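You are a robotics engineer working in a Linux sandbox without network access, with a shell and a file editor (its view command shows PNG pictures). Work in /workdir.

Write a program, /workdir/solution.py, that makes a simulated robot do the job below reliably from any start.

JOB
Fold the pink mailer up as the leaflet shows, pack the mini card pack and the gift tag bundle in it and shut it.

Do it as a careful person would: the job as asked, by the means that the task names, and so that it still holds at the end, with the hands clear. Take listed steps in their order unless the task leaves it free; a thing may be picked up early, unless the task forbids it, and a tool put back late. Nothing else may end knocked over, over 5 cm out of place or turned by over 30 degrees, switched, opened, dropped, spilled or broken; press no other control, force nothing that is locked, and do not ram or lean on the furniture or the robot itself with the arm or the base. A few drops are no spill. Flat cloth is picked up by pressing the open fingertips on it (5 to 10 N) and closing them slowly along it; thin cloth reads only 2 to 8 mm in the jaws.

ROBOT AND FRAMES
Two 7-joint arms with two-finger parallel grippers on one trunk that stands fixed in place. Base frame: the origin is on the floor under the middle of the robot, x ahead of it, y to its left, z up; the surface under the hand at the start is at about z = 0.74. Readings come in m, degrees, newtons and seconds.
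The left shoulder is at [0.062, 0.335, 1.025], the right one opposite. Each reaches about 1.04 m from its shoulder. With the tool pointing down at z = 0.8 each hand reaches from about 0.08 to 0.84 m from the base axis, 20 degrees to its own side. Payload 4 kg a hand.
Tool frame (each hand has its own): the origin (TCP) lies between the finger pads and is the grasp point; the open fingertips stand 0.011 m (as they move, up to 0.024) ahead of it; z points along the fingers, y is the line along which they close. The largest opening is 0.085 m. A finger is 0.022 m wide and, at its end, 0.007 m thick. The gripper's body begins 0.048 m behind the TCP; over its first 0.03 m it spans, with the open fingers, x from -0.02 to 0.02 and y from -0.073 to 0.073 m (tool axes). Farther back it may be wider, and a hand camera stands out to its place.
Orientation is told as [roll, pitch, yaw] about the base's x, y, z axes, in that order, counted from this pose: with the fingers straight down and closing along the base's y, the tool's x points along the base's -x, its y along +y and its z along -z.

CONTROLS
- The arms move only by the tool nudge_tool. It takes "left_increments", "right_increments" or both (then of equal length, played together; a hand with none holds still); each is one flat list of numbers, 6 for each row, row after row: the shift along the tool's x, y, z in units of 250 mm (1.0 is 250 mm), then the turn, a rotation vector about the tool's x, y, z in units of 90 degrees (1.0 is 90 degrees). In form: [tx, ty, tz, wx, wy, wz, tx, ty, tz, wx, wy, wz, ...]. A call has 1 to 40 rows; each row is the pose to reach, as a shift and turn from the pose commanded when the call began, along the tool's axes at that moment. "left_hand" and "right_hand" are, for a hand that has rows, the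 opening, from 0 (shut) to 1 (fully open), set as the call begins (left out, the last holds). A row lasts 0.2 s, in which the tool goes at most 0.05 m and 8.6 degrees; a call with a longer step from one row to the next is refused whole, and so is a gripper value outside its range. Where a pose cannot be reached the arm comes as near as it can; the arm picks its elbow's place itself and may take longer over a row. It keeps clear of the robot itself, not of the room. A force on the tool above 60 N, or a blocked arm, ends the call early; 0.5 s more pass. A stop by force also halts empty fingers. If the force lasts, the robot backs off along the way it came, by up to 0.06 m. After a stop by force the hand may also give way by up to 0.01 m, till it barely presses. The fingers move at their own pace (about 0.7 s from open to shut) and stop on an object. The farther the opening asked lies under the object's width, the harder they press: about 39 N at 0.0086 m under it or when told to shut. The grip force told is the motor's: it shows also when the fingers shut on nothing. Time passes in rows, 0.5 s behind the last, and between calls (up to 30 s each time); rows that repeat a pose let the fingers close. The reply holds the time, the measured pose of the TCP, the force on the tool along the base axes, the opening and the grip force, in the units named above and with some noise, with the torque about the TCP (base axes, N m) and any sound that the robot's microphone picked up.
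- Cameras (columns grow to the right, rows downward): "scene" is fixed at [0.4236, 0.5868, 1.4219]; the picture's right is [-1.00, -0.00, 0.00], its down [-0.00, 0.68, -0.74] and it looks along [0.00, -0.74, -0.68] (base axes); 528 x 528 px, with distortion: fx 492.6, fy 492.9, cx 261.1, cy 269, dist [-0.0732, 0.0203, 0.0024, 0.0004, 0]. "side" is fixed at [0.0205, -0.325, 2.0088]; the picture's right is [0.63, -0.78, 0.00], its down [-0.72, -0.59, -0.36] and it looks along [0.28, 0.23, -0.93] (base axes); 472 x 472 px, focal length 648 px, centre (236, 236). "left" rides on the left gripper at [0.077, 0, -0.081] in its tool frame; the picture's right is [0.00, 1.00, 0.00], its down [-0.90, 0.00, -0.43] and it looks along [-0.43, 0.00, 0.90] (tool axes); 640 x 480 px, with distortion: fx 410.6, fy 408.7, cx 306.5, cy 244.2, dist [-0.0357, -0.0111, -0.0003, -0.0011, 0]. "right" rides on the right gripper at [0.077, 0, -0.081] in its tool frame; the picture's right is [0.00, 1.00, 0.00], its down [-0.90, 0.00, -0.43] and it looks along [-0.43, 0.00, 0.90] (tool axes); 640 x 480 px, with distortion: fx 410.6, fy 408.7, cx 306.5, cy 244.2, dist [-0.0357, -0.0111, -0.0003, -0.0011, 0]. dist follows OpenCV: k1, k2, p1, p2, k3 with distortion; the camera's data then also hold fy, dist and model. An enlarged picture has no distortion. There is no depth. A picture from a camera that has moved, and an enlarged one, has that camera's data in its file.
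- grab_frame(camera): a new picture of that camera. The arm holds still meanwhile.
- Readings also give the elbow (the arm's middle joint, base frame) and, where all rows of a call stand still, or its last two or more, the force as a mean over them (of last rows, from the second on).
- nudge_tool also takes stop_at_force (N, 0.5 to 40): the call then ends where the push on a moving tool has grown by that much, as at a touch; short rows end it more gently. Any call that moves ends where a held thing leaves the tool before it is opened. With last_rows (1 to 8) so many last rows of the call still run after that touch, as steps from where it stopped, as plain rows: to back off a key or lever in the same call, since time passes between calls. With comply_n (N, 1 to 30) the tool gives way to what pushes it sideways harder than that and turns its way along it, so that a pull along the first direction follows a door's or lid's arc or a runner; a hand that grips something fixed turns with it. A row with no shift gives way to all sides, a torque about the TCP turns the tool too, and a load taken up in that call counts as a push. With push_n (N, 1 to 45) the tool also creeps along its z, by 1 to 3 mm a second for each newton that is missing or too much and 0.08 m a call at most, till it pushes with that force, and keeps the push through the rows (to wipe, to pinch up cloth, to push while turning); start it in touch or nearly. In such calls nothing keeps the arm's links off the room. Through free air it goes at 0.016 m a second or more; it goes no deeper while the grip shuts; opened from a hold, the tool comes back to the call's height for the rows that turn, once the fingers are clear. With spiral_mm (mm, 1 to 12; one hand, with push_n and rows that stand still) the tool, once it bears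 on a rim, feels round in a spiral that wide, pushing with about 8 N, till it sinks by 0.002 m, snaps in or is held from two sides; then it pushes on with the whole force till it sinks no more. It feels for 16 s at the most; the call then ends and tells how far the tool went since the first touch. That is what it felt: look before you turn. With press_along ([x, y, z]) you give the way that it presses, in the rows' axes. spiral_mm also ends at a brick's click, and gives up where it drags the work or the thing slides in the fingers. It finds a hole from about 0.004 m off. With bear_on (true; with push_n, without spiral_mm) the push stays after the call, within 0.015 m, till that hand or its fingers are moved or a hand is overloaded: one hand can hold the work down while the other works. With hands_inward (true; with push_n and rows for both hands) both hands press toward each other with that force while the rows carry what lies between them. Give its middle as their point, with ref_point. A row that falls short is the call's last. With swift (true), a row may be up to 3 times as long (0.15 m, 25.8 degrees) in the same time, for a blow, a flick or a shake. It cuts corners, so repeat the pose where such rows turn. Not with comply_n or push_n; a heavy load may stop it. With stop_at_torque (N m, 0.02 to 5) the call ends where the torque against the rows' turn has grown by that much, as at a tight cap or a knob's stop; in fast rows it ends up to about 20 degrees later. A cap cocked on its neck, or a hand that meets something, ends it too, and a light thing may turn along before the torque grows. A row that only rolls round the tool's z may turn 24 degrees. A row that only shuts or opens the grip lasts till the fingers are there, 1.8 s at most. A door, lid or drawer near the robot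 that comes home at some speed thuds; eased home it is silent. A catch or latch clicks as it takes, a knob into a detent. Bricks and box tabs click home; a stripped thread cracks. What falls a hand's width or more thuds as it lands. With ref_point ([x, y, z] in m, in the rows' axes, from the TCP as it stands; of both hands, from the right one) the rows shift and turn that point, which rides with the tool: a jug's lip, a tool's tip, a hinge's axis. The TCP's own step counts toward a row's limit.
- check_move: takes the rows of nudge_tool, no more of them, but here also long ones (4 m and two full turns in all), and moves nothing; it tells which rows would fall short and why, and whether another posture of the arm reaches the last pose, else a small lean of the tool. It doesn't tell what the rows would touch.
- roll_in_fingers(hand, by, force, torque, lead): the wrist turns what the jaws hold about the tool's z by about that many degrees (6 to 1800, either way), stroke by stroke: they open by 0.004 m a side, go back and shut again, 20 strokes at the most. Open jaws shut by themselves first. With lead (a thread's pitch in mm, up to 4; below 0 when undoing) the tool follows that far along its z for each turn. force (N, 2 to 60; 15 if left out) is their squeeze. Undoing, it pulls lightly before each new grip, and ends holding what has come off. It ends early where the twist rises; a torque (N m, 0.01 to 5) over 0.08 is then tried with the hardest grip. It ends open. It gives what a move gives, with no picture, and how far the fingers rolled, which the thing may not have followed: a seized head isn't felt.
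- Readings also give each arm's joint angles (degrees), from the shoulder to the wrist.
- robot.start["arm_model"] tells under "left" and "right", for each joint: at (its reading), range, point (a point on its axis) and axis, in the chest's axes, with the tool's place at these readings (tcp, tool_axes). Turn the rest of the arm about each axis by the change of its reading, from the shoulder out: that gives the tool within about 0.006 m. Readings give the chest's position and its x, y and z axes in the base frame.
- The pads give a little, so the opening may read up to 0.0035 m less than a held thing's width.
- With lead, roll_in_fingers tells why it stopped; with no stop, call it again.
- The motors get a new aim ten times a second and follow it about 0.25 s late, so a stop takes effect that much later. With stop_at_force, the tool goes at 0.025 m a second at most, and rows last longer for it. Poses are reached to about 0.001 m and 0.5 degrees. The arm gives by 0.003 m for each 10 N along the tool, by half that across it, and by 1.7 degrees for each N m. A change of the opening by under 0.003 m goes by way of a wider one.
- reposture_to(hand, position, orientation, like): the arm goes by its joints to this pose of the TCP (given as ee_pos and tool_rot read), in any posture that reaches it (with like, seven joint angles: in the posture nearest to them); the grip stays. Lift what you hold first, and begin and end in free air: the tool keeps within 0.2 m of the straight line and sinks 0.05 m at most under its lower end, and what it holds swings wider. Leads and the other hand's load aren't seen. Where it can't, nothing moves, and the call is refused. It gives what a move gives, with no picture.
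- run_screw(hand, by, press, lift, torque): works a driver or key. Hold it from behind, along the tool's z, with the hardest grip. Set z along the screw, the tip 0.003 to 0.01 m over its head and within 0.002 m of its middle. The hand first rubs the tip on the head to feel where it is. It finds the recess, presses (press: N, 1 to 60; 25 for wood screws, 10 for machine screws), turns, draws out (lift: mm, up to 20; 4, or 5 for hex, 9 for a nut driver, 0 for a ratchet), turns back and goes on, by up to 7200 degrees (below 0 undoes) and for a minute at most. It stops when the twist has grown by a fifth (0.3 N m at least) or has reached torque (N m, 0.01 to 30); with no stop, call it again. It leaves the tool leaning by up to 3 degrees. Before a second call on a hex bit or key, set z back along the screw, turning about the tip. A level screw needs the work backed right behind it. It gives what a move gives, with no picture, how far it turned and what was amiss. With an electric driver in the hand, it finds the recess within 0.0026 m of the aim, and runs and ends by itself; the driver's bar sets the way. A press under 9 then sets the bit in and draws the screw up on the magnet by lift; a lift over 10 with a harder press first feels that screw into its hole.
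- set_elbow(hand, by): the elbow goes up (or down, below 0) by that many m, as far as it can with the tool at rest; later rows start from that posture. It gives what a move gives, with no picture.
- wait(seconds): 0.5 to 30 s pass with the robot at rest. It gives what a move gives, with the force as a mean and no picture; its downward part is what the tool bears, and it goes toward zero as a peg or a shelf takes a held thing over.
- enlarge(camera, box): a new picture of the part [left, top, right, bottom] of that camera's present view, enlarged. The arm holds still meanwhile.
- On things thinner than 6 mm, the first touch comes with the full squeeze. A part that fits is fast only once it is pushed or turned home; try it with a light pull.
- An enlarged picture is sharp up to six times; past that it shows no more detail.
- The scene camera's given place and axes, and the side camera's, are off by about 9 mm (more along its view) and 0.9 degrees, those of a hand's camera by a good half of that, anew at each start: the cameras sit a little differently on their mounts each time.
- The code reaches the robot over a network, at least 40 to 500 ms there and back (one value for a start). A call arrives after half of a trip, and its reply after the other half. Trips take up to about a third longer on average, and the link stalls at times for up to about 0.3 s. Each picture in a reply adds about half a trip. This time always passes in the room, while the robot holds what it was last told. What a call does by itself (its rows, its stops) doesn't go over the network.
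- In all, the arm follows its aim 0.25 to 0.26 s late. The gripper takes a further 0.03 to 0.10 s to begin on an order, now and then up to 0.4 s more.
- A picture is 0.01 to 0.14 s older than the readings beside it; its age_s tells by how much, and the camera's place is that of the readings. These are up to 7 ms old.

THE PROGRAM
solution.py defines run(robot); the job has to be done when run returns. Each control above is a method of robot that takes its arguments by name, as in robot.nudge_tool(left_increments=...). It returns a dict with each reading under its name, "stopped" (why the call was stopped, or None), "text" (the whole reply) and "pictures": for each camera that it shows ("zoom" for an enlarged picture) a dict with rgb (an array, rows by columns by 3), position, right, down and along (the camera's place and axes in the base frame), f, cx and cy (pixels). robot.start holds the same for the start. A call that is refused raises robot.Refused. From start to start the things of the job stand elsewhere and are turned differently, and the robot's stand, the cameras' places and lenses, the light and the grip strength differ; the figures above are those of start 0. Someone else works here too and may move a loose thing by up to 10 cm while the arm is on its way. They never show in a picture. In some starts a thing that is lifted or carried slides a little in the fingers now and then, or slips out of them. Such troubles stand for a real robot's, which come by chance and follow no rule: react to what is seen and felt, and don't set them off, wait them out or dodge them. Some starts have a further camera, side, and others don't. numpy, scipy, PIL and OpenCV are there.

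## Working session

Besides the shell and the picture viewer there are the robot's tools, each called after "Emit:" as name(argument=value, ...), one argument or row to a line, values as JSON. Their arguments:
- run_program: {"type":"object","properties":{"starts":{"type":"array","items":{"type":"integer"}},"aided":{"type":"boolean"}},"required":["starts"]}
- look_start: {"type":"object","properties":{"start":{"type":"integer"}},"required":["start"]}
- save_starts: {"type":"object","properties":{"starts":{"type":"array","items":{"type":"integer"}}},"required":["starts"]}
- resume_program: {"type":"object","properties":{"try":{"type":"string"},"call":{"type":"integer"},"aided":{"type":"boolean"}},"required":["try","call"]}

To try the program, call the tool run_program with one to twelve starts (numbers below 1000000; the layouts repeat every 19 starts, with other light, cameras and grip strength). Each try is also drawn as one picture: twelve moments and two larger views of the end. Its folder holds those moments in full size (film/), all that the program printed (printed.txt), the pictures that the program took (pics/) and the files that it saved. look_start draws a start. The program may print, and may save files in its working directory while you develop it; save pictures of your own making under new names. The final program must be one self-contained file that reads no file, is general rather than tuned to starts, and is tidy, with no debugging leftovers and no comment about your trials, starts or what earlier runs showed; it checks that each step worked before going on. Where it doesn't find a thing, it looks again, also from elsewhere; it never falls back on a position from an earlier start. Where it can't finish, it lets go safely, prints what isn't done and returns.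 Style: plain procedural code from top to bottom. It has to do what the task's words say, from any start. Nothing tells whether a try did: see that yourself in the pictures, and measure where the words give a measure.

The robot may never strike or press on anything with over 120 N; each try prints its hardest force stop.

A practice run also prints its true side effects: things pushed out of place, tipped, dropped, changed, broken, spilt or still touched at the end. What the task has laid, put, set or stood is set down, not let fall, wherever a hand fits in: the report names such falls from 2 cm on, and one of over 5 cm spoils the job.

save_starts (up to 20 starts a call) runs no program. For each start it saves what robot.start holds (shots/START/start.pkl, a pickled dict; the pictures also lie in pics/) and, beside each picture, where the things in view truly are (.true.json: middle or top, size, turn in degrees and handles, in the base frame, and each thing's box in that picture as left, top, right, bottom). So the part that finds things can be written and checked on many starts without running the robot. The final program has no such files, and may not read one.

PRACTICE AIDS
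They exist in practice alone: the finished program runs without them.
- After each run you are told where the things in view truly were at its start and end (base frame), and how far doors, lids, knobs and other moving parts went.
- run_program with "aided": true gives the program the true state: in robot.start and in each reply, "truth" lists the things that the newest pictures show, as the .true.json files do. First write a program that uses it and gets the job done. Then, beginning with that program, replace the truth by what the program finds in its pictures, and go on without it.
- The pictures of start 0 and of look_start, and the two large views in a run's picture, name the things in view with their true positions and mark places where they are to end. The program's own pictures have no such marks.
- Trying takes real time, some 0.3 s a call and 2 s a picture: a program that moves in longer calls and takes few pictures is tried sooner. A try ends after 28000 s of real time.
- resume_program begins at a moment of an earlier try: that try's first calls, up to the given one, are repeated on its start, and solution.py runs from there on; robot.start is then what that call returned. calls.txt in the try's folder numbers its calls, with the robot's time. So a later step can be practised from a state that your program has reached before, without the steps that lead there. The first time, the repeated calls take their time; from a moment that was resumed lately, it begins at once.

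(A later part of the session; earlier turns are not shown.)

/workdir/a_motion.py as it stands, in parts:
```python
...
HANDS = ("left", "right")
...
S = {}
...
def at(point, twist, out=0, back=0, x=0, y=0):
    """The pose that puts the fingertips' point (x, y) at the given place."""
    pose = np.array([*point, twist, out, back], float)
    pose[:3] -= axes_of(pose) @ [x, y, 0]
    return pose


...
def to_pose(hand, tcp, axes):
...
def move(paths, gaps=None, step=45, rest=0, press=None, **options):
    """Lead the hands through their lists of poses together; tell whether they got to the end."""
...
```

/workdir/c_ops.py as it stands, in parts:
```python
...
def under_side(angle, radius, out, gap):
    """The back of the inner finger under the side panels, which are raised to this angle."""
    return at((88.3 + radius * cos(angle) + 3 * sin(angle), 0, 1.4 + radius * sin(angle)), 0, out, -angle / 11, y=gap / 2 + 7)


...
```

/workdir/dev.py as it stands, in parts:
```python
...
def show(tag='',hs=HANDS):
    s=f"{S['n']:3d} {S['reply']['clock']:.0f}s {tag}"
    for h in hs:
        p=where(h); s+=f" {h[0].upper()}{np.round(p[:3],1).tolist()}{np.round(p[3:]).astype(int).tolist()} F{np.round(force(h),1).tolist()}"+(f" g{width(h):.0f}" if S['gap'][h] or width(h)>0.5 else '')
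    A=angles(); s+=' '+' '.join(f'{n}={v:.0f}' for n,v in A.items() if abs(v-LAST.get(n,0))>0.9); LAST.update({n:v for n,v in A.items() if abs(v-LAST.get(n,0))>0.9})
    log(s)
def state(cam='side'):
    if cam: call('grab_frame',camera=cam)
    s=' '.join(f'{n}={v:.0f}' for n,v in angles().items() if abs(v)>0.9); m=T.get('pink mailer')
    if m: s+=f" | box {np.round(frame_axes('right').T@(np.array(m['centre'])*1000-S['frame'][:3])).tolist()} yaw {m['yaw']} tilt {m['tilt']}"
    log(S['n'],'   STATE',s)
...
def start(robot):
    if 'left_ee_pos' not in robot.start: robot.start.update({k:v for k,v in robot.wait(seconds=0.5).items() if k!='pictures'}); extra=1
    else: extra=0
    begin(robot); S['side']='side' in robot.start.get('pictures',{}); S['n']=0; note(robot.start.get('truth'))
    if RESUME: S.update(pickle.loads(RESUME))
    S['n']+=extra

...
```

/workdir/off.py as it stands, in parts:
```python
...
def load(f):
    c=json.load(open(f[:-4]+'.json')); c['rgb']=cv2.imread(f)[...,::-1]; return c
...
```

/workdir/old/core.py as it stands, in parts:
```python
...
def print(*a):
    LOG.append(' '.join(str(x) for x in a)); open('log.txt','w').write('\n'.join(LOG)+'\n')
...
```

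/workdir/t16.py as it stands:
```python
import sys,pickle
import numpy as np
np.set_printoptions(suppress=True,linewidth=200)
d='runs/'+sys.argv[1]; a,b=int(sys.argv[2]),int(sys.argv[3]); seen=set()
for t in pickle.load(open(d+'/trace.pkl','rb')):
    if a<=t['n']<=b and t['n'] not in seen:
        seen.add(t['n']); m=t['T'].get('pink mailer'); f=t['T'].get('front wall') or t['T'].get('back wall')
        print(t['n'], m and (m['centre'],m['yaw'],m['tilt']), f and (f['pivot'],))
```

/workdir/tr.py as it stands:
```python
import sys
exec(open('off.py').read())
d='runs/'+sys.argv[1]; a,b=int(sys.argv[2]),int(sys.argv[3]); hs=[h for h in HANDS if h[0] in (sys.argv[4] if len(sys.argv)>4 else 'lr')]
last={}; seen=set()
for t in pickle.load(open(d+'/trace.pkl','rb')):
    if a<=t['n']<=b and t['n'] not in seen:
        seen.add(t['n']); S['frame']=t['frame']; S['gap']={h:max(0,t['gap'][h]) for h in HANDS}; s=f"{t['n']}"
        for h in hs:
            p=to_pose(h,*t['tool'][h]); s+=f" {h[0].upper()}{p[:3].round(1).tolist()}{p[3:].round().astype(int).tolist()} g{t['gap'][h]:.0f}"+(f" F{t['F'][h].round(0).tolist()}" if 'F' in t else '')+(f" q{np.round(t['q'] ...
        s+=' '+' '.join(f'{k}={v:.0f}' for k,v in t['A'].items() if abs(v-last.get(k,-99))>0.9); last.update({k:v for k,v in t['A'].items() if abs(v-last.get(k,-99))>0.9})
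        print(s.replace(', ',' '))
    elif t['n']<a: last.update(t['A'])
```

```bash
cd /workdir; ls runs/059_start115 runs/059_start115/film; cat off.py; cat t14.py
```

```text
runs/059_start115:
calls.txt
film
film.png
kept.pkl
log.txt
pics
printed.txt
solution.py
trace.pkl

runs/059_start115/film:
00_0s.png
01_38s.png
02_65s.png
03_93s.png
04_122s.png
05_159s.png
06_188s.png
07_234s.png
08_307s.png
09_385s.png
10_477s.png
11_541s.png
# offline helpers: exec the program parts, rebuild views from a run's folder
import glob,json,pickle,time
exec(''.join(open(f).read() for f in sorted(glob.glob('/workdir/[a-d]_*.py'))))
np.set_printoptions(suppress=True,linewidth=200,precision=2)
def load(f):
    c=json.load(open(f[:-4]+'.json')); c['rgb']=cv2.imread(f)[...,::-1]; return c
def setup(t):
    S['reply']={}
    for h in HANDS:
        p,R=t['tool'][h]; S['reply'][h+'_ee_pos']=p/1000; S['reply'][h+'_tool_rot']=Rotation.from_matrix(R@np.diag([-1,1,-1])).as_euler('xyz',degrees=True); S['reply'][h+'_gripper_width']=t['gap'][h]/1000
def views_of(d,only=None):
    tr={t['n']:t for t in pickle.load(open(d+'/trace.pkl','rb'))}; out={}
    ns=[int(l.split()[0]) for l in open(d+'/calls.txt') if 'grab_frame' in l or 'enlarge' in l]
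    fs=[f for f in sorted(glob.glob(d+'/pics/*.png'),key=lambda f:int(f.split('/')[-1].split('_')[0])) if '/000_' not in f]
    for n,f in zip(ns[::-1],fs[::-1]):
        h=f.split('/')[-1][:-4].split('_')[1]
        if h in HANDS and n in tr and (only is None or n in only):
            setup(tr[n])
            if tr[n].get('mount'): S['mount']=dict(tr[n]['mount'])
            out[n]=make_view(h,load(f),hand_parts(h)[:2]+hand_parts(OTHER[h])); out[n]['t']=tr[n]
    return dict(sorted(out.items()))
def draw(view,box,folds,edges=True,skip=()):
    im=view['rgb'][...,::-1].clip(0,255).astype('u1').copy(); im[~view['seen']]=im[~view['seen']]//2+np.uint8([60,0,0])
    P=panels(box,folds)
    for p in P.values(): cv2.polylines(im,[(project(view,corners(p))*16).astype('i4')],True,(0,255,255),1,cv2.LINE_AA,4)
    if edges:
        for e in zip(*find_edges(view,P,3)): cv2.circle(im,tuple((e[2]*16).astype(int).tolist()),20,(255,0,0),-1,cv2.LINE_AA,4)
    return im
def tile(ims,n=3,f='v/a.png',s=1):
    ims=[cv2.resize(i,None,fx=s,fy=s,interpolation=cv2.INTER_AREA) for i in ims]; ims=ims+[ims[0]*0]*(-len(ims)%n); cv2.imwrite(f,np.vstack([np.hstack(ims[i:i+n]) for i in range(0,len(ims),n)]))
def truebox(K):
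    P={'right inner wall':(183.1,0),'left inner wall':(-183.1,0),'right outer wall':(118,0),'left outer wall':(-118,0),'right wall top':(151,0),'left wall top':(-151,0),'back wall':(0,83.5),'lid':(0,165.4),'tuck flap':(0,243.6),'left back ear':(-108.6,82.1),'right back ear':(108.6,82.1),'pink mailer':(0,0),'left lid wing':(-98.6,166),'right lid wing':(98.6,166)}
    a=np.array([P[k] for k in P if k in K])@[1,1j]; b=np.array([K[k]['centre'][:2] for k in P if k in K])@[1000,1000j]
    e=((b-b.mean())*np.conj(a-a.mean())).sum(); e/=abs(e); o=b.mean()-e*a.mean(); return np.array([o.real,o.imag,740,np.degrees(np.angle(e))])

S['packing']=False; S['locked']=[]
N={'F':'front','B':'back','lid':'lid','tuck':'tuck'}
for s_ in HANDS:
    for a_,b_ in(('fe','front ear'),('be','back ear'),('o','outer'),('t','top'),('i','inner'),('w','wing')): N[s_[0].upper()+a_]=s_+' '+b_
SHORT={v:k for k,v in N.items()}
def truefolds(d,n):
    A={}
    for t in pickle.load(open(d+'/trace.pkl','rb')):
        if t['n']<=n: A.update(t['A'])
    return {N[k]:v for k,v in A.items()}
import sys
exec(open('off.py').read())
ims=[]
for a in sys.argv[1:]:
    r,n=a.split(':'); n=int(n); d='runs/'+r; v=views_of(d,[n])[n]; tr=pickle.load(open(d+'/trace.pkl','rb'))
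    t=[t for t in tr if t['n']<=n+1][-1]; t=[u for u in tr if u['n']<=n+1 and u['n']>=n][-1]
    im=draw(v,t['box'],t['folds'],False); m=silhouette(v,panels(t['box'],t['folds']))>0
    im[m&(v['card']<0)]=(0,200,0); im[~m&(v['card']>0)]=(255,120,0); ims.append(im)
tile(ims,min(len(ims),3),s=0.75)
```

```bash
cd /workdir; cat > t22.py <<'EOF'
import sys
exec(open('off.py').read())
for d in sorted(glob.glob('runs/0[45]*_start*')):
    try: tr=pickle.load(open(d+'/trace.pkl','rb'))
    except Exception as e: continue
    seen={}
    for t in tr: seen.setdefault(t['n'],t)
    for n,t in seen.items():
        for h in HANDS:
            S['frame']=t['frame']; S['gap']={k:max(0,t['gap'][k]) for k in HANDS}
            p=to_pose(h,*t['tool'][h]); c=h[0].upper()
            if abs(t['gap'][h]-44)<1.5 and abs(p[0]-85)<3 and abs(p[2]-20)<2 and abs(p[3])<3 and 'A' in t and c+'t' in t['A']:
                s=f"{d[5:]:14s} {c} {n}"
                for m in (n-2,n-1,n,n+1,n+2,n+3,n+4,n+5):
                    if m in seen:
                        A=seen[m]['A']; s+=f" | {A.get(c+'o',-99):.0f} {A.get(c+'t',-99):.0f} {A.get(c+'i',-99):.0f}"
                        if m==n+1: s+=f" g{seen[m]['gap'][h]:.1f}"
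                print(s)
EOF
python3 t22.py
```

```text
047_start5     L 154 | 42 11 41 | 45 11 39 | 89 95 60 | 90 70 110 g8.9 | 90 74 105 | 90 75 104 | 90 75 104 | 90 84 95
047_start5     R 183 | 43 13 39 | 45 13 39 | 89 94 60 | 90 70 110 g9.3 | 90 74 106 | 90 74 105 | 90 74 105 | 90 89 91
048_start10    L 172 | 42 12 42 | 46 12 40 | 89 94 60 | 90 71 109 g9.0 | 90 74 105 | 90 74 105 | 90 74 105 | 90 92 88
048_start10    R 201 | 42 11 40 | 46 10 36 | 89 94 62 | 90 71 109 g9.2 | 90 73 106 | 90 73 106 | 90 74 106 | 90 86 95
048_start16    L 182 | 0 -0 0 | 0 -0 0 | 0 -0 0 | 0 -0 0 g0.2 | 0 -0 0 | 0 -0 0 | 0 -0 0 | 0 -0 0
048_start16    R 211 | 0 -0 0 | 0 -0 0 | 0 -0 0 | 0 -0 0 g0.0 | 0 -0 0 | 0 -0 0 | 0 -0 0 | 0 -0 0
048_start5     L 151 | 41 12 42 | 46 11 39 | 89 96 60 | 90 70 110 g9.2 | 90 70 109 | 90 70 109 | 90 70 109 | 90 70 108
048_start5     R 180 | 40 16 38 | 42 17 39 | 89 94 61 | 90 70 110 g9.5 | 90 74 105 | 90 74 105 | 90 74 105 | 90 88 92
050_start0     L 181 | -0 12 52 | 10 10 40 | 1 10 152 | 6 3 82 g3.1 | 6 3 79 | 6 3 79 | 6 3 79 | 6 3 79
050_start16    L 184 | 0 12 50 | 11 10 38 | 1 11 154 | 5 4 82 g3.1 | 5 4 82 | 5 4 82 | 5 4 82 | 5 4 82
050_start2     L 167 | 0 12 50 | 0 14 52 | -0 1 46 | -0 1 46 g3.1 | -0 1 46 | -0 1 46 | -0 1 46 | 0 1 46
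050_start3     L 184 | -0 13 50 | 1 13 50 | 2 2 52 | 2 2 52 g3.0 | 2 2 52 | 2 2 52 | 2 2 52 | 2 2 52
050_start8     L 188 | 0 12 49 | 0 14 51 | 0 2 49 | 0 2 49 g3.5 | 0 2 49 | 0 2 49 | 0 2 49 | 0 2 49
051_start0     L 192 | 42 12 40 | 46 11 39 | 89 93 62 | 90 71 110 g9.2 | 90 73 106 | 90 74 106 | 90 74 105 | 90 91 90
051_start0     R 227 | 43 15 38 | 46 15 38 | 90 93 61 | 90 70 110 g9.5 | 90 72 107 | 90 72 106 | 90 73 106 | 90 93 86
051_start2     L 168 | 41 12 42 | 45 12 40 | 89 96 59 | 90 70 110 g9.1 | 90 74 104 | 90 75 104 | 90 75 104 | 90 92 88
051_start2     R 203 | 42 12 40 | 47 11 36 | 89 96 62 | 90 70 110 g9.0 | 90 75 104 | 90 75 104 | 90 75 104 | 90 92 89
051_start3     L 185 | 42 10 43 | 44 10 42 | 89 96 60 | 90 70 110 g9.0 | 90 75 104 | 90 75 104 | 90 76 104 | 90 93 88
051_start3     R 220 | 43 11 41 | 48 10 38 | 89 96 57 | 90 71 109 g9.5 | 90 74 105 | 90 75 104 | 90 75 104 | 90 94 86
051_start8     L 182 | 41 13 40 | 45 12 39 | 89 98 57 | 90 71 109 g9.3 | 90 74 104 | 90 75 104 | 90 75 104 | 90 92 89
051_start8     R 217 | 43 13 37 | 46 13 37 | 89 98 56 | 90 71 109 g9.4 | 90 76 103 | 90 76 103 | 90 76 103 | 90 94 86
054_start101   L 185 | 44 11 41 | 47 10 38 | 89 96 59 | 90 71 109 g9.8 | 90 74 105 | 90 75 104 | 90 75 104 | 90 94 86
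054_start101   R 220 | 44 10 39 | 45 10 40 | 89 96 57 | 90 70 110 g9.7 | 90 75 104 | 90 75 104 | 90 75 104 | 90 94 86
054_start102   L 199 | 40 12 43 | 44 12 41 | 89 95 62 | 90 71 109 g9.0 | 90 74 105 | 90 75 104 | 90 75 104 | 90 89 92
054_start102   R 234 | 42 14 39 | 46 13 37 | 89 95 59 | 90 70 110 g9.8 | 90 75 104 | 90 75 104 | 90 75 104 | 90 94 87
054_start104   L 178 | 41 10 43 | 44 10 43 | 89 98 59 | 90 69 111 g9.2 | 90 74 105 | 90 74 105 | 90 75 104 | 90 91 89
054_start104   R 213 | 40 12 43 | 44 12 41 | 89 96 59 | 90 70 110 g9.0 | 90 73 106 | 90 74 105 | 90 74 105 | 90 89 91
054_start107   L 175 | 42 11 41 | 44 11 41 | 89 98 59 | 90 71 109 g9.0 | 90 76 103 | 90 77 102 | 90 77 102 | 90 91 89
054_start107   R 210 | 42 14 41 | 46 13 40 | 89 97 57 | 90 70 110 g9.4 | 90 75 104 | 90 76 103 | 90 76 103 | 90 94 86
054_start108   L 182 | 41 12 42 | 45 11 39 | 89 98 60 | 90 70 110 g9.4 | 90 75 104 | 90 75 104 | 90 75 104 | 90 89 91
054_start108   R 217 | 42 12 43 | 44 12 42 | 89 97 57 | 90 70 110 g9.3 | 90 75 104 | 90 75 104 | 90 75 104 | 90 94 86
054_start109   L 192 | 43 11 42 | 47 10 39 | 89 98 55 | 90 71 109 g9.3 | 90 74 105 | 90 75 104 | 90 75 104 | 90 94 86
054_start109   R 227 | 40 12 45 | 43 12 44 | 89 97 57 | 90 71 109 g9.2 | 90 74 105 | 90 75 104 | 90 75 104 | 90 90 91
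054_start110   L 180 | 44 10 38 | 47 11 40 | 89 94 60 | 90 71 109 g9.3 | 90 74 105 | 90 74 104 | 90 75 104 | 90 92 88
054_start110   R 215 | 42 13 40 | 43 14 42 | 89 94 61 | 90 70 110 g9.5 | 90 73 106 | 90 74 105 | 90 74 105 | 90 92 89
054_start112   L 164 | 43 10 40 | 46 11 39 | 89 95 63 | 90 71 109 g9.3 | 90 75 104 | 90 75 104 | 90 75 104 | 90 91 90
054_start112   R 199 | 41 12 41 | 44 12 41 | 89 93 62 | 90 69 111 g9.1 | 90 69 109 | 90 69 109 | 90 69 109 | 90 70 108
059_start115   L 189 | 42 11 39 | 45 12 39 | 89 96 59 | 90 71 109 g9.2 | 90 74 105 | 90 74 105 | 90 75 104 | 90 92 88
059_start115   R 224 | 41 14 38 | 43 14 38 | 90 24 133 | 90 56 123 g9.3 | 90 48 121 | 66 28 78 | 52 29 85 | 54 31 89
059_start118   L 161 | 43 12 40 | 46 12 39 | 89 94 61 | 90 70 110 g9.2 | 90 70 109 | 90 70 109 | 90 70 109 | 90 70 108
059_start118   R 205 | 42 12 40 | 45 11 39 | 89 94 63 | 90 70 110 g9.0 | 90 70 109 | 90 70 109 | 90 70 109 | 90 70 108
059_start119   L 161 | 42 12 40 | 48 10 35 | 89 98 58 | 90 70 110 g9.4 | 90 76 104 | 90 76 103 | 90 76 103 | 90 94 87
059_start119   R 196 | 42 12 41 | 45 12 40 | 89 97 58 | 90 70 110 g9.3 | 90 75 104 | 90 75 104 | 90 75 104 | 90 94 86
059_start120   L 211 | 43 11 38 | 47 10 37 | 89 96 61 | 90 70 110 g9.1 | 90 75 104 | 90 75 104 | 90 75 104 | 90 94 87
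059_start120   R 246 | 41 16 39 | 45 15 37 | 89 95 59 | 90 70 110 g9.4 | 90 74 105 | 90 74 105 | 90 75 104 | 90 91 89
059_start125   L 189 | 43 12 39 | 46 11 38 | 89 96 60 | 90 71 109 g9.2 | 90 74 105 | 90 74 105 | 90 74 105 | 90 93 87
059_start130   R 220 | 41 14 41 | 44 14 40 | 89 94 61 | 90 71 110 g9.1 | 90 74 105 | 90 74 105 | 90 74 105 | 90 93 88
059_start131   L 164 | 44 9 42 | 48 8 40 | 89 94 60 | 90 70 110 g9.3 | 90 73 106 | 90 73 106 | 90 74 106 | 90 91 90
059_start131   R 199 | 41 14 40 | 44 14 40 | 89 93 62 | 90 70 110 g9.0 | 90 72 107 | 90 72 107 | 90 73 106 | 90 89 92
059_start132   L 175 | 41 12 42 | 45 12 41 | 89 98 56 | 90 68 112 g9.3 | 90 70 107 | 90 70 107 | 90 70 107 | 90 71 106
059_start132   R 228 | 44 11 41 | 46 11 40 | 89 97 56 | 90 70 110 g9.2 | 90 74 106 | 90 74 105 | 90 74 105 | 90 94 86
```

```bash
cd /workdir; cat > e.py <<'EOF'
def run(robot):
    start(robot); hand='right'; S['verbose']=True
    show('start'); state('scene')
    spiral = [at((u, 0, w), 0, out, -8, y=22) for u, w, out in
              ((87, 83, 18), (76, 81, 18), (67, 76, 18), (60, 66, 18), (56, 55, 15), (55, 42, 10), (58, 29, 5), (63, 20, 0))]
    for p in [under_side(75, 84, 22, 44)] + spiral:
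        move({hand:[p]},step=10)
    state('scene')
EOF
./mk 059_start115 223; grep -n "resume_program\|try" runs/058_start3/printed.txt | head
```

```text
/workdir/runs/059_start115
```

Emit:
resume_program(
  try="059_start115",
  call=223,
  aided=true,
)

```text
start 115: the program ran to its end; ended at 462 s after 11 calls; force stops 2, the hardest at 60 N; side effects: card mailer right roll is still touched; card mailer right inner is still touched; picture: runs/060_start115/film.png
truly, at the start (base frame, m): pink mailer middle [0.524, 0.319, 0.741], turned -173.0 degrees; mini card pack middle [0.457, 0.49, 0.749], turned 171.0 degrees; pink mailer inside top [0.525, 0.315, 0.743], turned -173.0 degrees; gift tag bundle middle [0.38, -0.281, 0.749], turned 75.0 degrees; pink mailer right lid wing middle [0.446, 0.142, 0.741], turned to 0.0 degrees (shut 90.0, open 0.0); pink mailer right front ear middle [0.406, 0.387, 0.741], turned to -0.0 degrees (shut 90.0, open 0.0); pink mailer front wall middle [0.514, 0.402, 0.741], turned to 0.0 degrees (shut 90.0, open 0.0); pink mailer tuck flap middle [0.554, 0.077, 0.741], turned to -0.0 degrees (shut 90.0, open 0.0); pink mailer right outer wall middle [0.407, 0.305, 0.741], turned to -0.0 degrees (shut 90.0, open 0.0); pink mailer right back ear middle [0.426, 0.224, 0.741], turned to 0.0 degrees (shut 90.0, open 0.0); pink mailer lid middle [0.544, 0.155, 0.741], turned to -0.0 degrees (shut 90.0, open 0.0); pink mailer right wall top middle [0.374, 0.301, 0.741], turned to 0.0 degrees (shut 90.0, open 0.0); pink mailer right inner wall middle [0.342, 0.297, 0.741], turned to 0.0 degrees (shut 90.0, open 0.0); pink mailer left front ear middle [0.622, 0.414, 0.741], turned to -0.0 degrees (shut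 90.0, open 0.0); pink mailer back wall middle [0.534, 0.236, 0.741], turned to -0.0 degrees (shut 90.0, open 0.0); pink mailer left outer wall middle [0.641, 0.333, 0.741], turned to -0.0 degrees (shut 90.0, open 0.0)
truly, at the end (base frame, m): pink mailer middle [0.47, 0.039, 0.741], turned -90.0 degrees; mini card pack middle [0.457, 0.49, 0.749], turned 171.0 degrees; pink mailer inside top [0.474, 0.039, 0.743], turned -90.0 degrees; gift tag bundle middle [0.376, -0.39, 0.749], turned 76.0 degrees; pink mailer right wall top middle [0.47, -0.112, 0.741], turned to -0.2 degrees (shut 90.0, open 0.0); pink mailer right inner wall middle [0.47, -0.144, 0.741], turned to 0.3 degrees (shut 90.0, open 0.0); pink mailer right outer wall middle [0.47, -0.079, 0.741], turned to -0.0 degrees (shut 90.0, open 0.0); pink mailer front wall middle [0.387, 0.039, 0.745], turned to 7.2 degrees (shut 90.0, open 0.0); pink mailer right back ear middle [0.552, -0.069, 0.742], turned to 0.2 degrees (shut 90.0, open 0.0); pink mailer right front ear middle [0.388, -0.07, 0.745], turned to -0.4 degrees (shut 90.0, open 0.0); pink mailer left front ear middle [0.388, 0.148, 0.745], turned to 0.3 degrees (shut 90.0, open 0.0); pink mailer left outer wall middle [0.47, 0.157, 0.742], turned to 0.0 degrees (shut 90.0, open 0.0); pink mailer back wall middle [0.553, 0.039, 0.742], turned to 0.0 degrees (shut 90.0, open 0.0); pink mailer left wall top middle [0.47, 0.19, 0.742], turned to -0.1 degrees (shut 90.0, open 0.0); pink mailer right lid wing middle [0.636, -0.059, 0.742], turned to 0.5 degrees (shut 90.0, open 0.0); pink mailer left back ear middle [0.552, 0.148, 0.742], turned to 0.1 degrees (shut 90.0, open 0.0)
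truly, parts that move: pink mailer right lid wing turns from 90 (shut) to 0 (open) degrees: 0 at the start, 0 to 0.6 on the way, 0.5 at the end; pink mailer right front ear turns from 90 (shut) to 0 (open) degrees: -0 at the start, -0.4 to 0.9 on the way, -0.4 at the end; pink mailer front wall turns from 90 (shut) to 0 (open) degrees: 0 at the start, 0 to 19.4 on the way, 7.2 at the end; pink mailer tuck flap turns from 90 (shut) to 0 (open) degrees: -0 at the start, -0 to 0.4 on the way, 0.1 at the end; pink mailer right outer wall turns from 90 (shut) to 0 (open) degrees: -0 at the start, -0.1 to 1.1 on the way, -0 at the end; pink mailer right back ear turns from 90 (shut) to 0 (open) degrees: 0 at the start, 0 to 0.4 on the way, 0.2 at the end; pink mailer lid turns from 90 (shut) to 0 (open) degrees: -0 at the start, -0.1 to 0.1 on the way, -0 at the end; pink mailer right wall top turns from 90 (shut) to 0 (open) degrees: 0 at the start, -0.4 to 0.3 on the way, -0.2 at the end
```

```bash
cd /workdir; python3 tr.py 051_start3 205 226 lr; python3 - <<'EOF'
import pickle
k=pickle.load(open('/workdir/runs/051_start3/kept.pkl','rb')); S=pickle.loads(k[219]); print(S.keys()); print(S['box'],S['folds'],S['locked'])
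EOF
python3 tr.py 059_start115 185 218 lr | cut -c1-220
```

```text
205 L[40.5 -55.8 35.5][90 25 -3] g3 F[1.0 -1.0 4.0] R[173.7 34.6 183.7][12 22 14] g85 F[1.0 0.0 1.0] 
206 L[40.8 -54.4 35.5][90 25 -3] g3 F[-0.0 0.0 1.0] R[228.1 0.2 25.6][0 -6 0] g0 F[0.0 -0.0 -0.0] 
207 L[40.5 -54.5 35.4][90 25 -3] g3 F[-2.0 -1.0 0.0] R[223.6 0.1 4.9][0 -6 0] g0 F[-1.0 1.0 -0.0] 
208 L[41.2 -54.6 35.7][90 25 -3] g3 F[2.0 0.0 0.0] R[217.4 0.3 0.1][0 -6 0] g0 F[5.0 2.0 3.0] 
209 L[41.9 -54.7 35.7][90 25 -3] g3 F[4.0 -1.0 1.0] R[216.8 0.5 0.1][0 -6 0] g0 F[6.0 -0.0 3.0] 
210 L[43.1 -55.3 35.5][90 25 -3] g3 F[5.0 -0.0 1.0] R[214.6 -0.2 12.3][0 -6 0] g0 F[6.0 2.0 0.0] Rt=5 Ri=5
211 L[43.5 -55.3 35.7][90 25 -3] g3 F[7.0 -2.0 2.0] R[207.5 0.4 29.1][0 -6 0] g0 F[7.0 1.0 1.0] Rt=15 Ri=14
212 L[43.5 -55.2 35.8][90 25 -3] g3 F[6.0 -1.0 3.0] R[196.6 0.3 43.2][0 -6 0] g0 F[7.0 0.0 4.0] Ri=32
213 L[42.2 -54.8 35.9][90 25 -3] g3 F[4.0 -0.0 0.0] R[182.3 0.4 51.3][0 -6 0] g0 F[3.0 1.0 3.0] Ri=52
214 L[40.5 -54.4 35.5][90 25 -3] g3 F[-1.0 1.0 -0.0] R[235.5 -0.1 45.2][0 5 0] g0 F[0.0 -1.0 1.0] Rt=3 Ri=23
215 L[40.5 -54.4 35.5][90 25 -3] g3 F[0.0 -1.0 -1.0] R[175.2 34.7 186.0][12 22 14] g85 F[0.0 0.0 1.0] 
216 L[40.5 -54.4 35.5][90 25 -3] g3 F[0.0 -1.0 -1.0] R[175.2 34.7 186.0][12 22 14] g85 F[0.0 0.0 1.0] 
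217 L[40.5 -54.3 35.5][90 25 -3] g3 F[-1.0 0.0 -0.0] R[231.2 -0.3 26.5][0 25 0] g0 F[-0.0 0.0 0.0] 
218 L[40.8 -54.7 35.5][90 25 -3] g3 F[1.0 -0.0 0.0] R[140.5 -0.3 72.5][0 30 -5] g0 F[0.0 -0.0 0.0] Ro=43 Rt=11 Ri=41
219 L[40.7 -54.6 35.5][90 25 -3] g3 F[1.0 -1.0 1.0] R[157.4 0.6 63.7][0 28 -5] g44 F[1.0 1.0 0.0] Ro=48 Rt=10 Ri=38
220 L[40.1 -54.2 35.6][89 25 -3] g3 F[-2.0 1.0 0.0] R[84.5 0.6 20.7][0 0 -8] g45 F[-1.0 -0.0 1.0] Rbe=90 Ro=89 Rt=96 Ri=57
221 L[41.3 -54.7 35.8][89 25 -3] g3 F[3.0 -1.0 1.0] R[85.9 0.4 20.3][0 0 -8] g10 F[2.0 -0.0 3.0] Rfe=90 Ro=90 Rt=71 Ri=109
222 L[40.5 -54.3 35.8][89 25 -3] g3 F[0.0 0.0 1.0] R[84.9 0.1 19.6][0 0 -8] g26 F[0.0 -1.0 -0.0] Rt=74 Ri=105
223 L[40.5 -54.5 35.6][90 25 -3] g3 F[0.0 -0.0 1.0] R[83.4 0.1 73.2][0 0 -8] g26 F[0.0 0.0 0.0] 
224 L[40.5 -54.4 35.7][90 25 -3] g3 F[0.0 -0.0 0.0] R[83.5 0.1 69.9][0 0 -8] g0 F[1.0 0.0 -1.0] 
225 L[40.5 -54.4 35.6][90 25 -3] g3 F[-0.0 1.0 0.0] R[82.6 -0.0 61.9][0 0 -7] g0 F[1.0 -2.0 24.0] Rt=94 Ri=86
226 L[40.6 -54.2 35.7][90 25 -3] g3 F[1.0 1.0 0.0] R[86.0 -3.5 81.3][0 0 -6] g0 F[0.0 0.0 1.0] Rt=93
dict_keys(['loaded', 'carrying', 'clicks', 'folds', 'box', 'mount', 'items', 'packed', 'locked', 'frame', 'gap', 'aim', 'side', 'n', 'foot', 'pbox'])
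[ 4.46350106e+02  5.27775170e-01  7.40083366e+02 -8.90078758e+01] {'front': np.float64(87.2770794581503), 'back': np.float64(85.62016761936454), 'lid': np.float64(0.26233833313059235), 'left back ear': np.float64(87.70070868821826), 'right back ear': np.float64(91.93453722308764), 'left front ear': np.float64(87.59764957522265), 'right front ear': np.float64(88.95065773293757), 'left inner': np.float64(88.0), 'left outer': np.float64(89.58918598201547), 'left top': 90, 'right inner': np.float64(25.277999805195854)} ['left front ear', 'left back ear', 'left top']
185 L[175.8 33.0 186.5][12 22 14] g85 F[-1.0 1.0 0.0] R[41.4 -56.0 36.9][89 25 -2] g3 F[-0.0 -0.0 -0.0] 
186 L[232.4 -0.4 25.7][0 25 0] g0 F[0.0 0.0 0.0] R[41.4 -56.0 36.8][90 25 -3] g3 F[-1.0 -0.0 -1.0] 
187 L[143.0 -0.7 73.1][0 30 -6] g0 F[1.0 0.0 -0.0] R[41.5 -56.3 36.7][90 25 -2] g3 F[0.0 -2.0 0.0] Lo=42 Lt=11 Li=39
188 L[158.5 1.4 63.6][0 28 -6] g44 F[2.0 -0.0 1.0] R[41.6 -55.9 36.8][90 25 -3] g3 F[1.0 1.0 0.0] Lo=45
189 L[84.9 -0.2 20.1][0 0 -8] g44 F[-1.0 0.0 2.0] R[40.9 -55.7 36.8][89 25 -2] g3 F[-0.0 0.0 0.0] Lbe=90 Lo=89 Lt=96 Li=59
190 L[86.0 -1.0 19.8][0 0 -8] g9 F[0.0 -1.0 2.0] R[41.5 -56.0 36.7][89 25 -2] g3 F[0.0 -1.0 0.0] B=85 Lfe=90 Lo=90 Lt=71 Li=109
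191 L[84.7 -0.6 19.4][0 0 -8] g26 F[-0.0 0.0 -0.0] R[41.3 -55.9 36.9][90 25 -3] g3 F[0.0 -1.0 -0.0] Lt=74 Li=105
192 L[84.9 -0.6 73.3][0 0 -8] g26 F[-0.0 0.0 1.0] R[41.3 -55.9 36.8][90 25 -3] g3 F[0.0 0.0 -0.0] 
193 L[84.6 -0.5 70.4][0 0 -8] g0 F[0.0 -1.0 1.0] R[41.3 -55.9 36.8][90 25 -3] g3 F[-0.0 -0.0 1.0] 
194 L[82.6 -0.6 62.3][0 0 -7] g0 F[-0.0 -1.0 23.0] R[41.2 -56.0 36.7][90 25 -3] g3 F[-0.0 1.0 1.0] Lt=92 Li=88
195 L[85.6 -2.8 82.4][0 0 -7] g0 F[0.0 -0.0 0.0] R[41.4 -56.0 36.8][90 25 -3] g3 F[1.0 0.0 0.0] Lt=91
196 L[189.6 -21.3 116.7][0 25 0] g0 F[0.0 1.0 -0.0] R[41.1 -55.9 36.8][90 25 -2] g3 F[1.0 -1.0 -0.0] 
197 L[189.2 -21.2 116.7][0 25 0] g0 F[-1.0 0.0 0.0] R[41.0 -55.9 35.5][89 25 -2] g30 F[-0.0 0.0 0.0] 
198 L[189.2 -21.2 116.6][0 25 0] g0 F[-1.0 1.0 -1.0] R[170.8 -38.2 104.5][30 20 -5] g30 F[-0.0 -0.0 -0.0] 
199 L[188.0 440.2 287.3][2 25 -1] g0 F[1.0 -0.0 0.0] R[170.7 432.0 287.7][29 20 -4] g30 F[-0.0 -1.0 -0.0] 
200 L[229.5 430.4 290.2][0 0 0] g0 F[1.0 0.0 -0.0] R[170.6 431.9 287.6][29 20 -4] g30 F[-0.0 0.0 1.0] 
201 L[229.5 430.3 289.8][0 0 0] g0 F[-0.0 -0.0 -0.0] R[230.2 430.3 290.4][0 0 0] g30 F[-0.0 0.0 -0.0] 
202 L[174.2 35.7 185.6][12 22 14] g85 F[0.0 0.0 1.0] R[174.2 31.9 182.8][12 22 14] g85 F[1.0 -0.0 1.0] 
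203 L[174.2 35.7 185.6][12 22 14] g85 F[0.0 0.0 1.0] R[174.2 31.9 182.8][12 22 14] g85 F[1.0 -0.0 1.0] 
204 L[174.2 35.7 185.6][12 22 14] g85 F[0.0 0.0 1.0] R[174.2 31.9 182.8][12 22 14] g85 F[1.0 -0.0 1.0] 
205 L[64.5 -54.3 90.8][90 25 -3] g45 F[0.0 -1.0 -0.0] R[174.3 32.3 182.9][12 22 14] g85 F[1.0 0.0 0.0] 
206 L[43.1 -54.2 34.7][90 25 -3] g45 F[0.0 -1.0 1.0] R[174.3 32.3 182.9][12 22 14] g85 F[0.0 -0.0 -0.0] 
207 L[42.4 -53.2 34.8][90 25 -3] g3 F[0.0 1.0 1.0] R[174.3 32.3 183.0][12 22 14] g85 F[-0.0 0.0 0.0] 
208 L[42.4 -53.3 34.8][90 25 -3] g3 F[0.0 0.0 1.0] R[174.4 32.3 183.0][12 22 14] g85 F[1.0 0.0 -0.0] 
209 L[42.4 -53.3 34.8][90 25 -3] g3 F[0.0 0.0 1.0] R[174.4 32.3 183.0][12 22 14] g85 F[1.0 0.0 -0.0] 
210 L[42.9 -55.9 35.4][89 25 -3] g3 F[0.0 -0.0 0.0] R[226.2 -0.5 24.6][0 -6 0] g0 F[0.0 1.0 0.0] 
211 L[42.5 -56.0 35.3][89 25 -3] g3 F[-0.0 -1.0 -0.0] R[220.1 0.6 4.0][0 -6 0] g0 F[-0.0 1.0 -0.0] 
212 L[42.8 -56.1 35.2][89 25 -3] g3 F[-0.0 0.0 0.0] R[215.7 0.1 0.3][0 -6 0] g0 F[3.0 -1.0 3.0] 
213 L[43.9 -56.5 35.2][89 25 -3] g3 F[3.0 -0.0 0.0] R[214.3 -0.1 0.2][0 -6 0] g0 F[4.0 1.0 3.0] 
214 L[45.1 -56.8 35.1][90 25 -3] g3 F[5.0 -1.0 1.0] R[211.8 -0.2 12.0][0 -6 0] g0 F[7.0 2.0 -0.0] Ro=2 Rt=4 Ri=4
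215 L[45.4 -56.8 35.2][90 25 -3] g3 F[6.0 -1.0 1.0] R[205.1 0.1 27.9][0 -7 0] g0 F[8.0 1.0 1.0] Rt=14 Ri=14
216 L[45.5 -56.9 35.2][90 25 -3] g3 F[7.0 -1.0 2.0] R[192.4 0.1 43.2][0 -6 0] g0 F[6.0 2.0 4.0] Ro=0 Rt=19 Ri=32
217 L[45.0 -56.7 35.2][90 25 -3] g3 F[5.0 -1.0 1.0] R[178.7 -0.1 51.9][0 -6 0] g0 F[4.0 1.0 3.0] Ri=49
218 L[42.5 -56.3 35.0][89 25 -3] g3 F[-1.0 -0.0 -0.0] R[233.8 0.9 46.3][0 5 0] g0 F[1.0 -0.0 0.0] Rt=6 Ri=21
```

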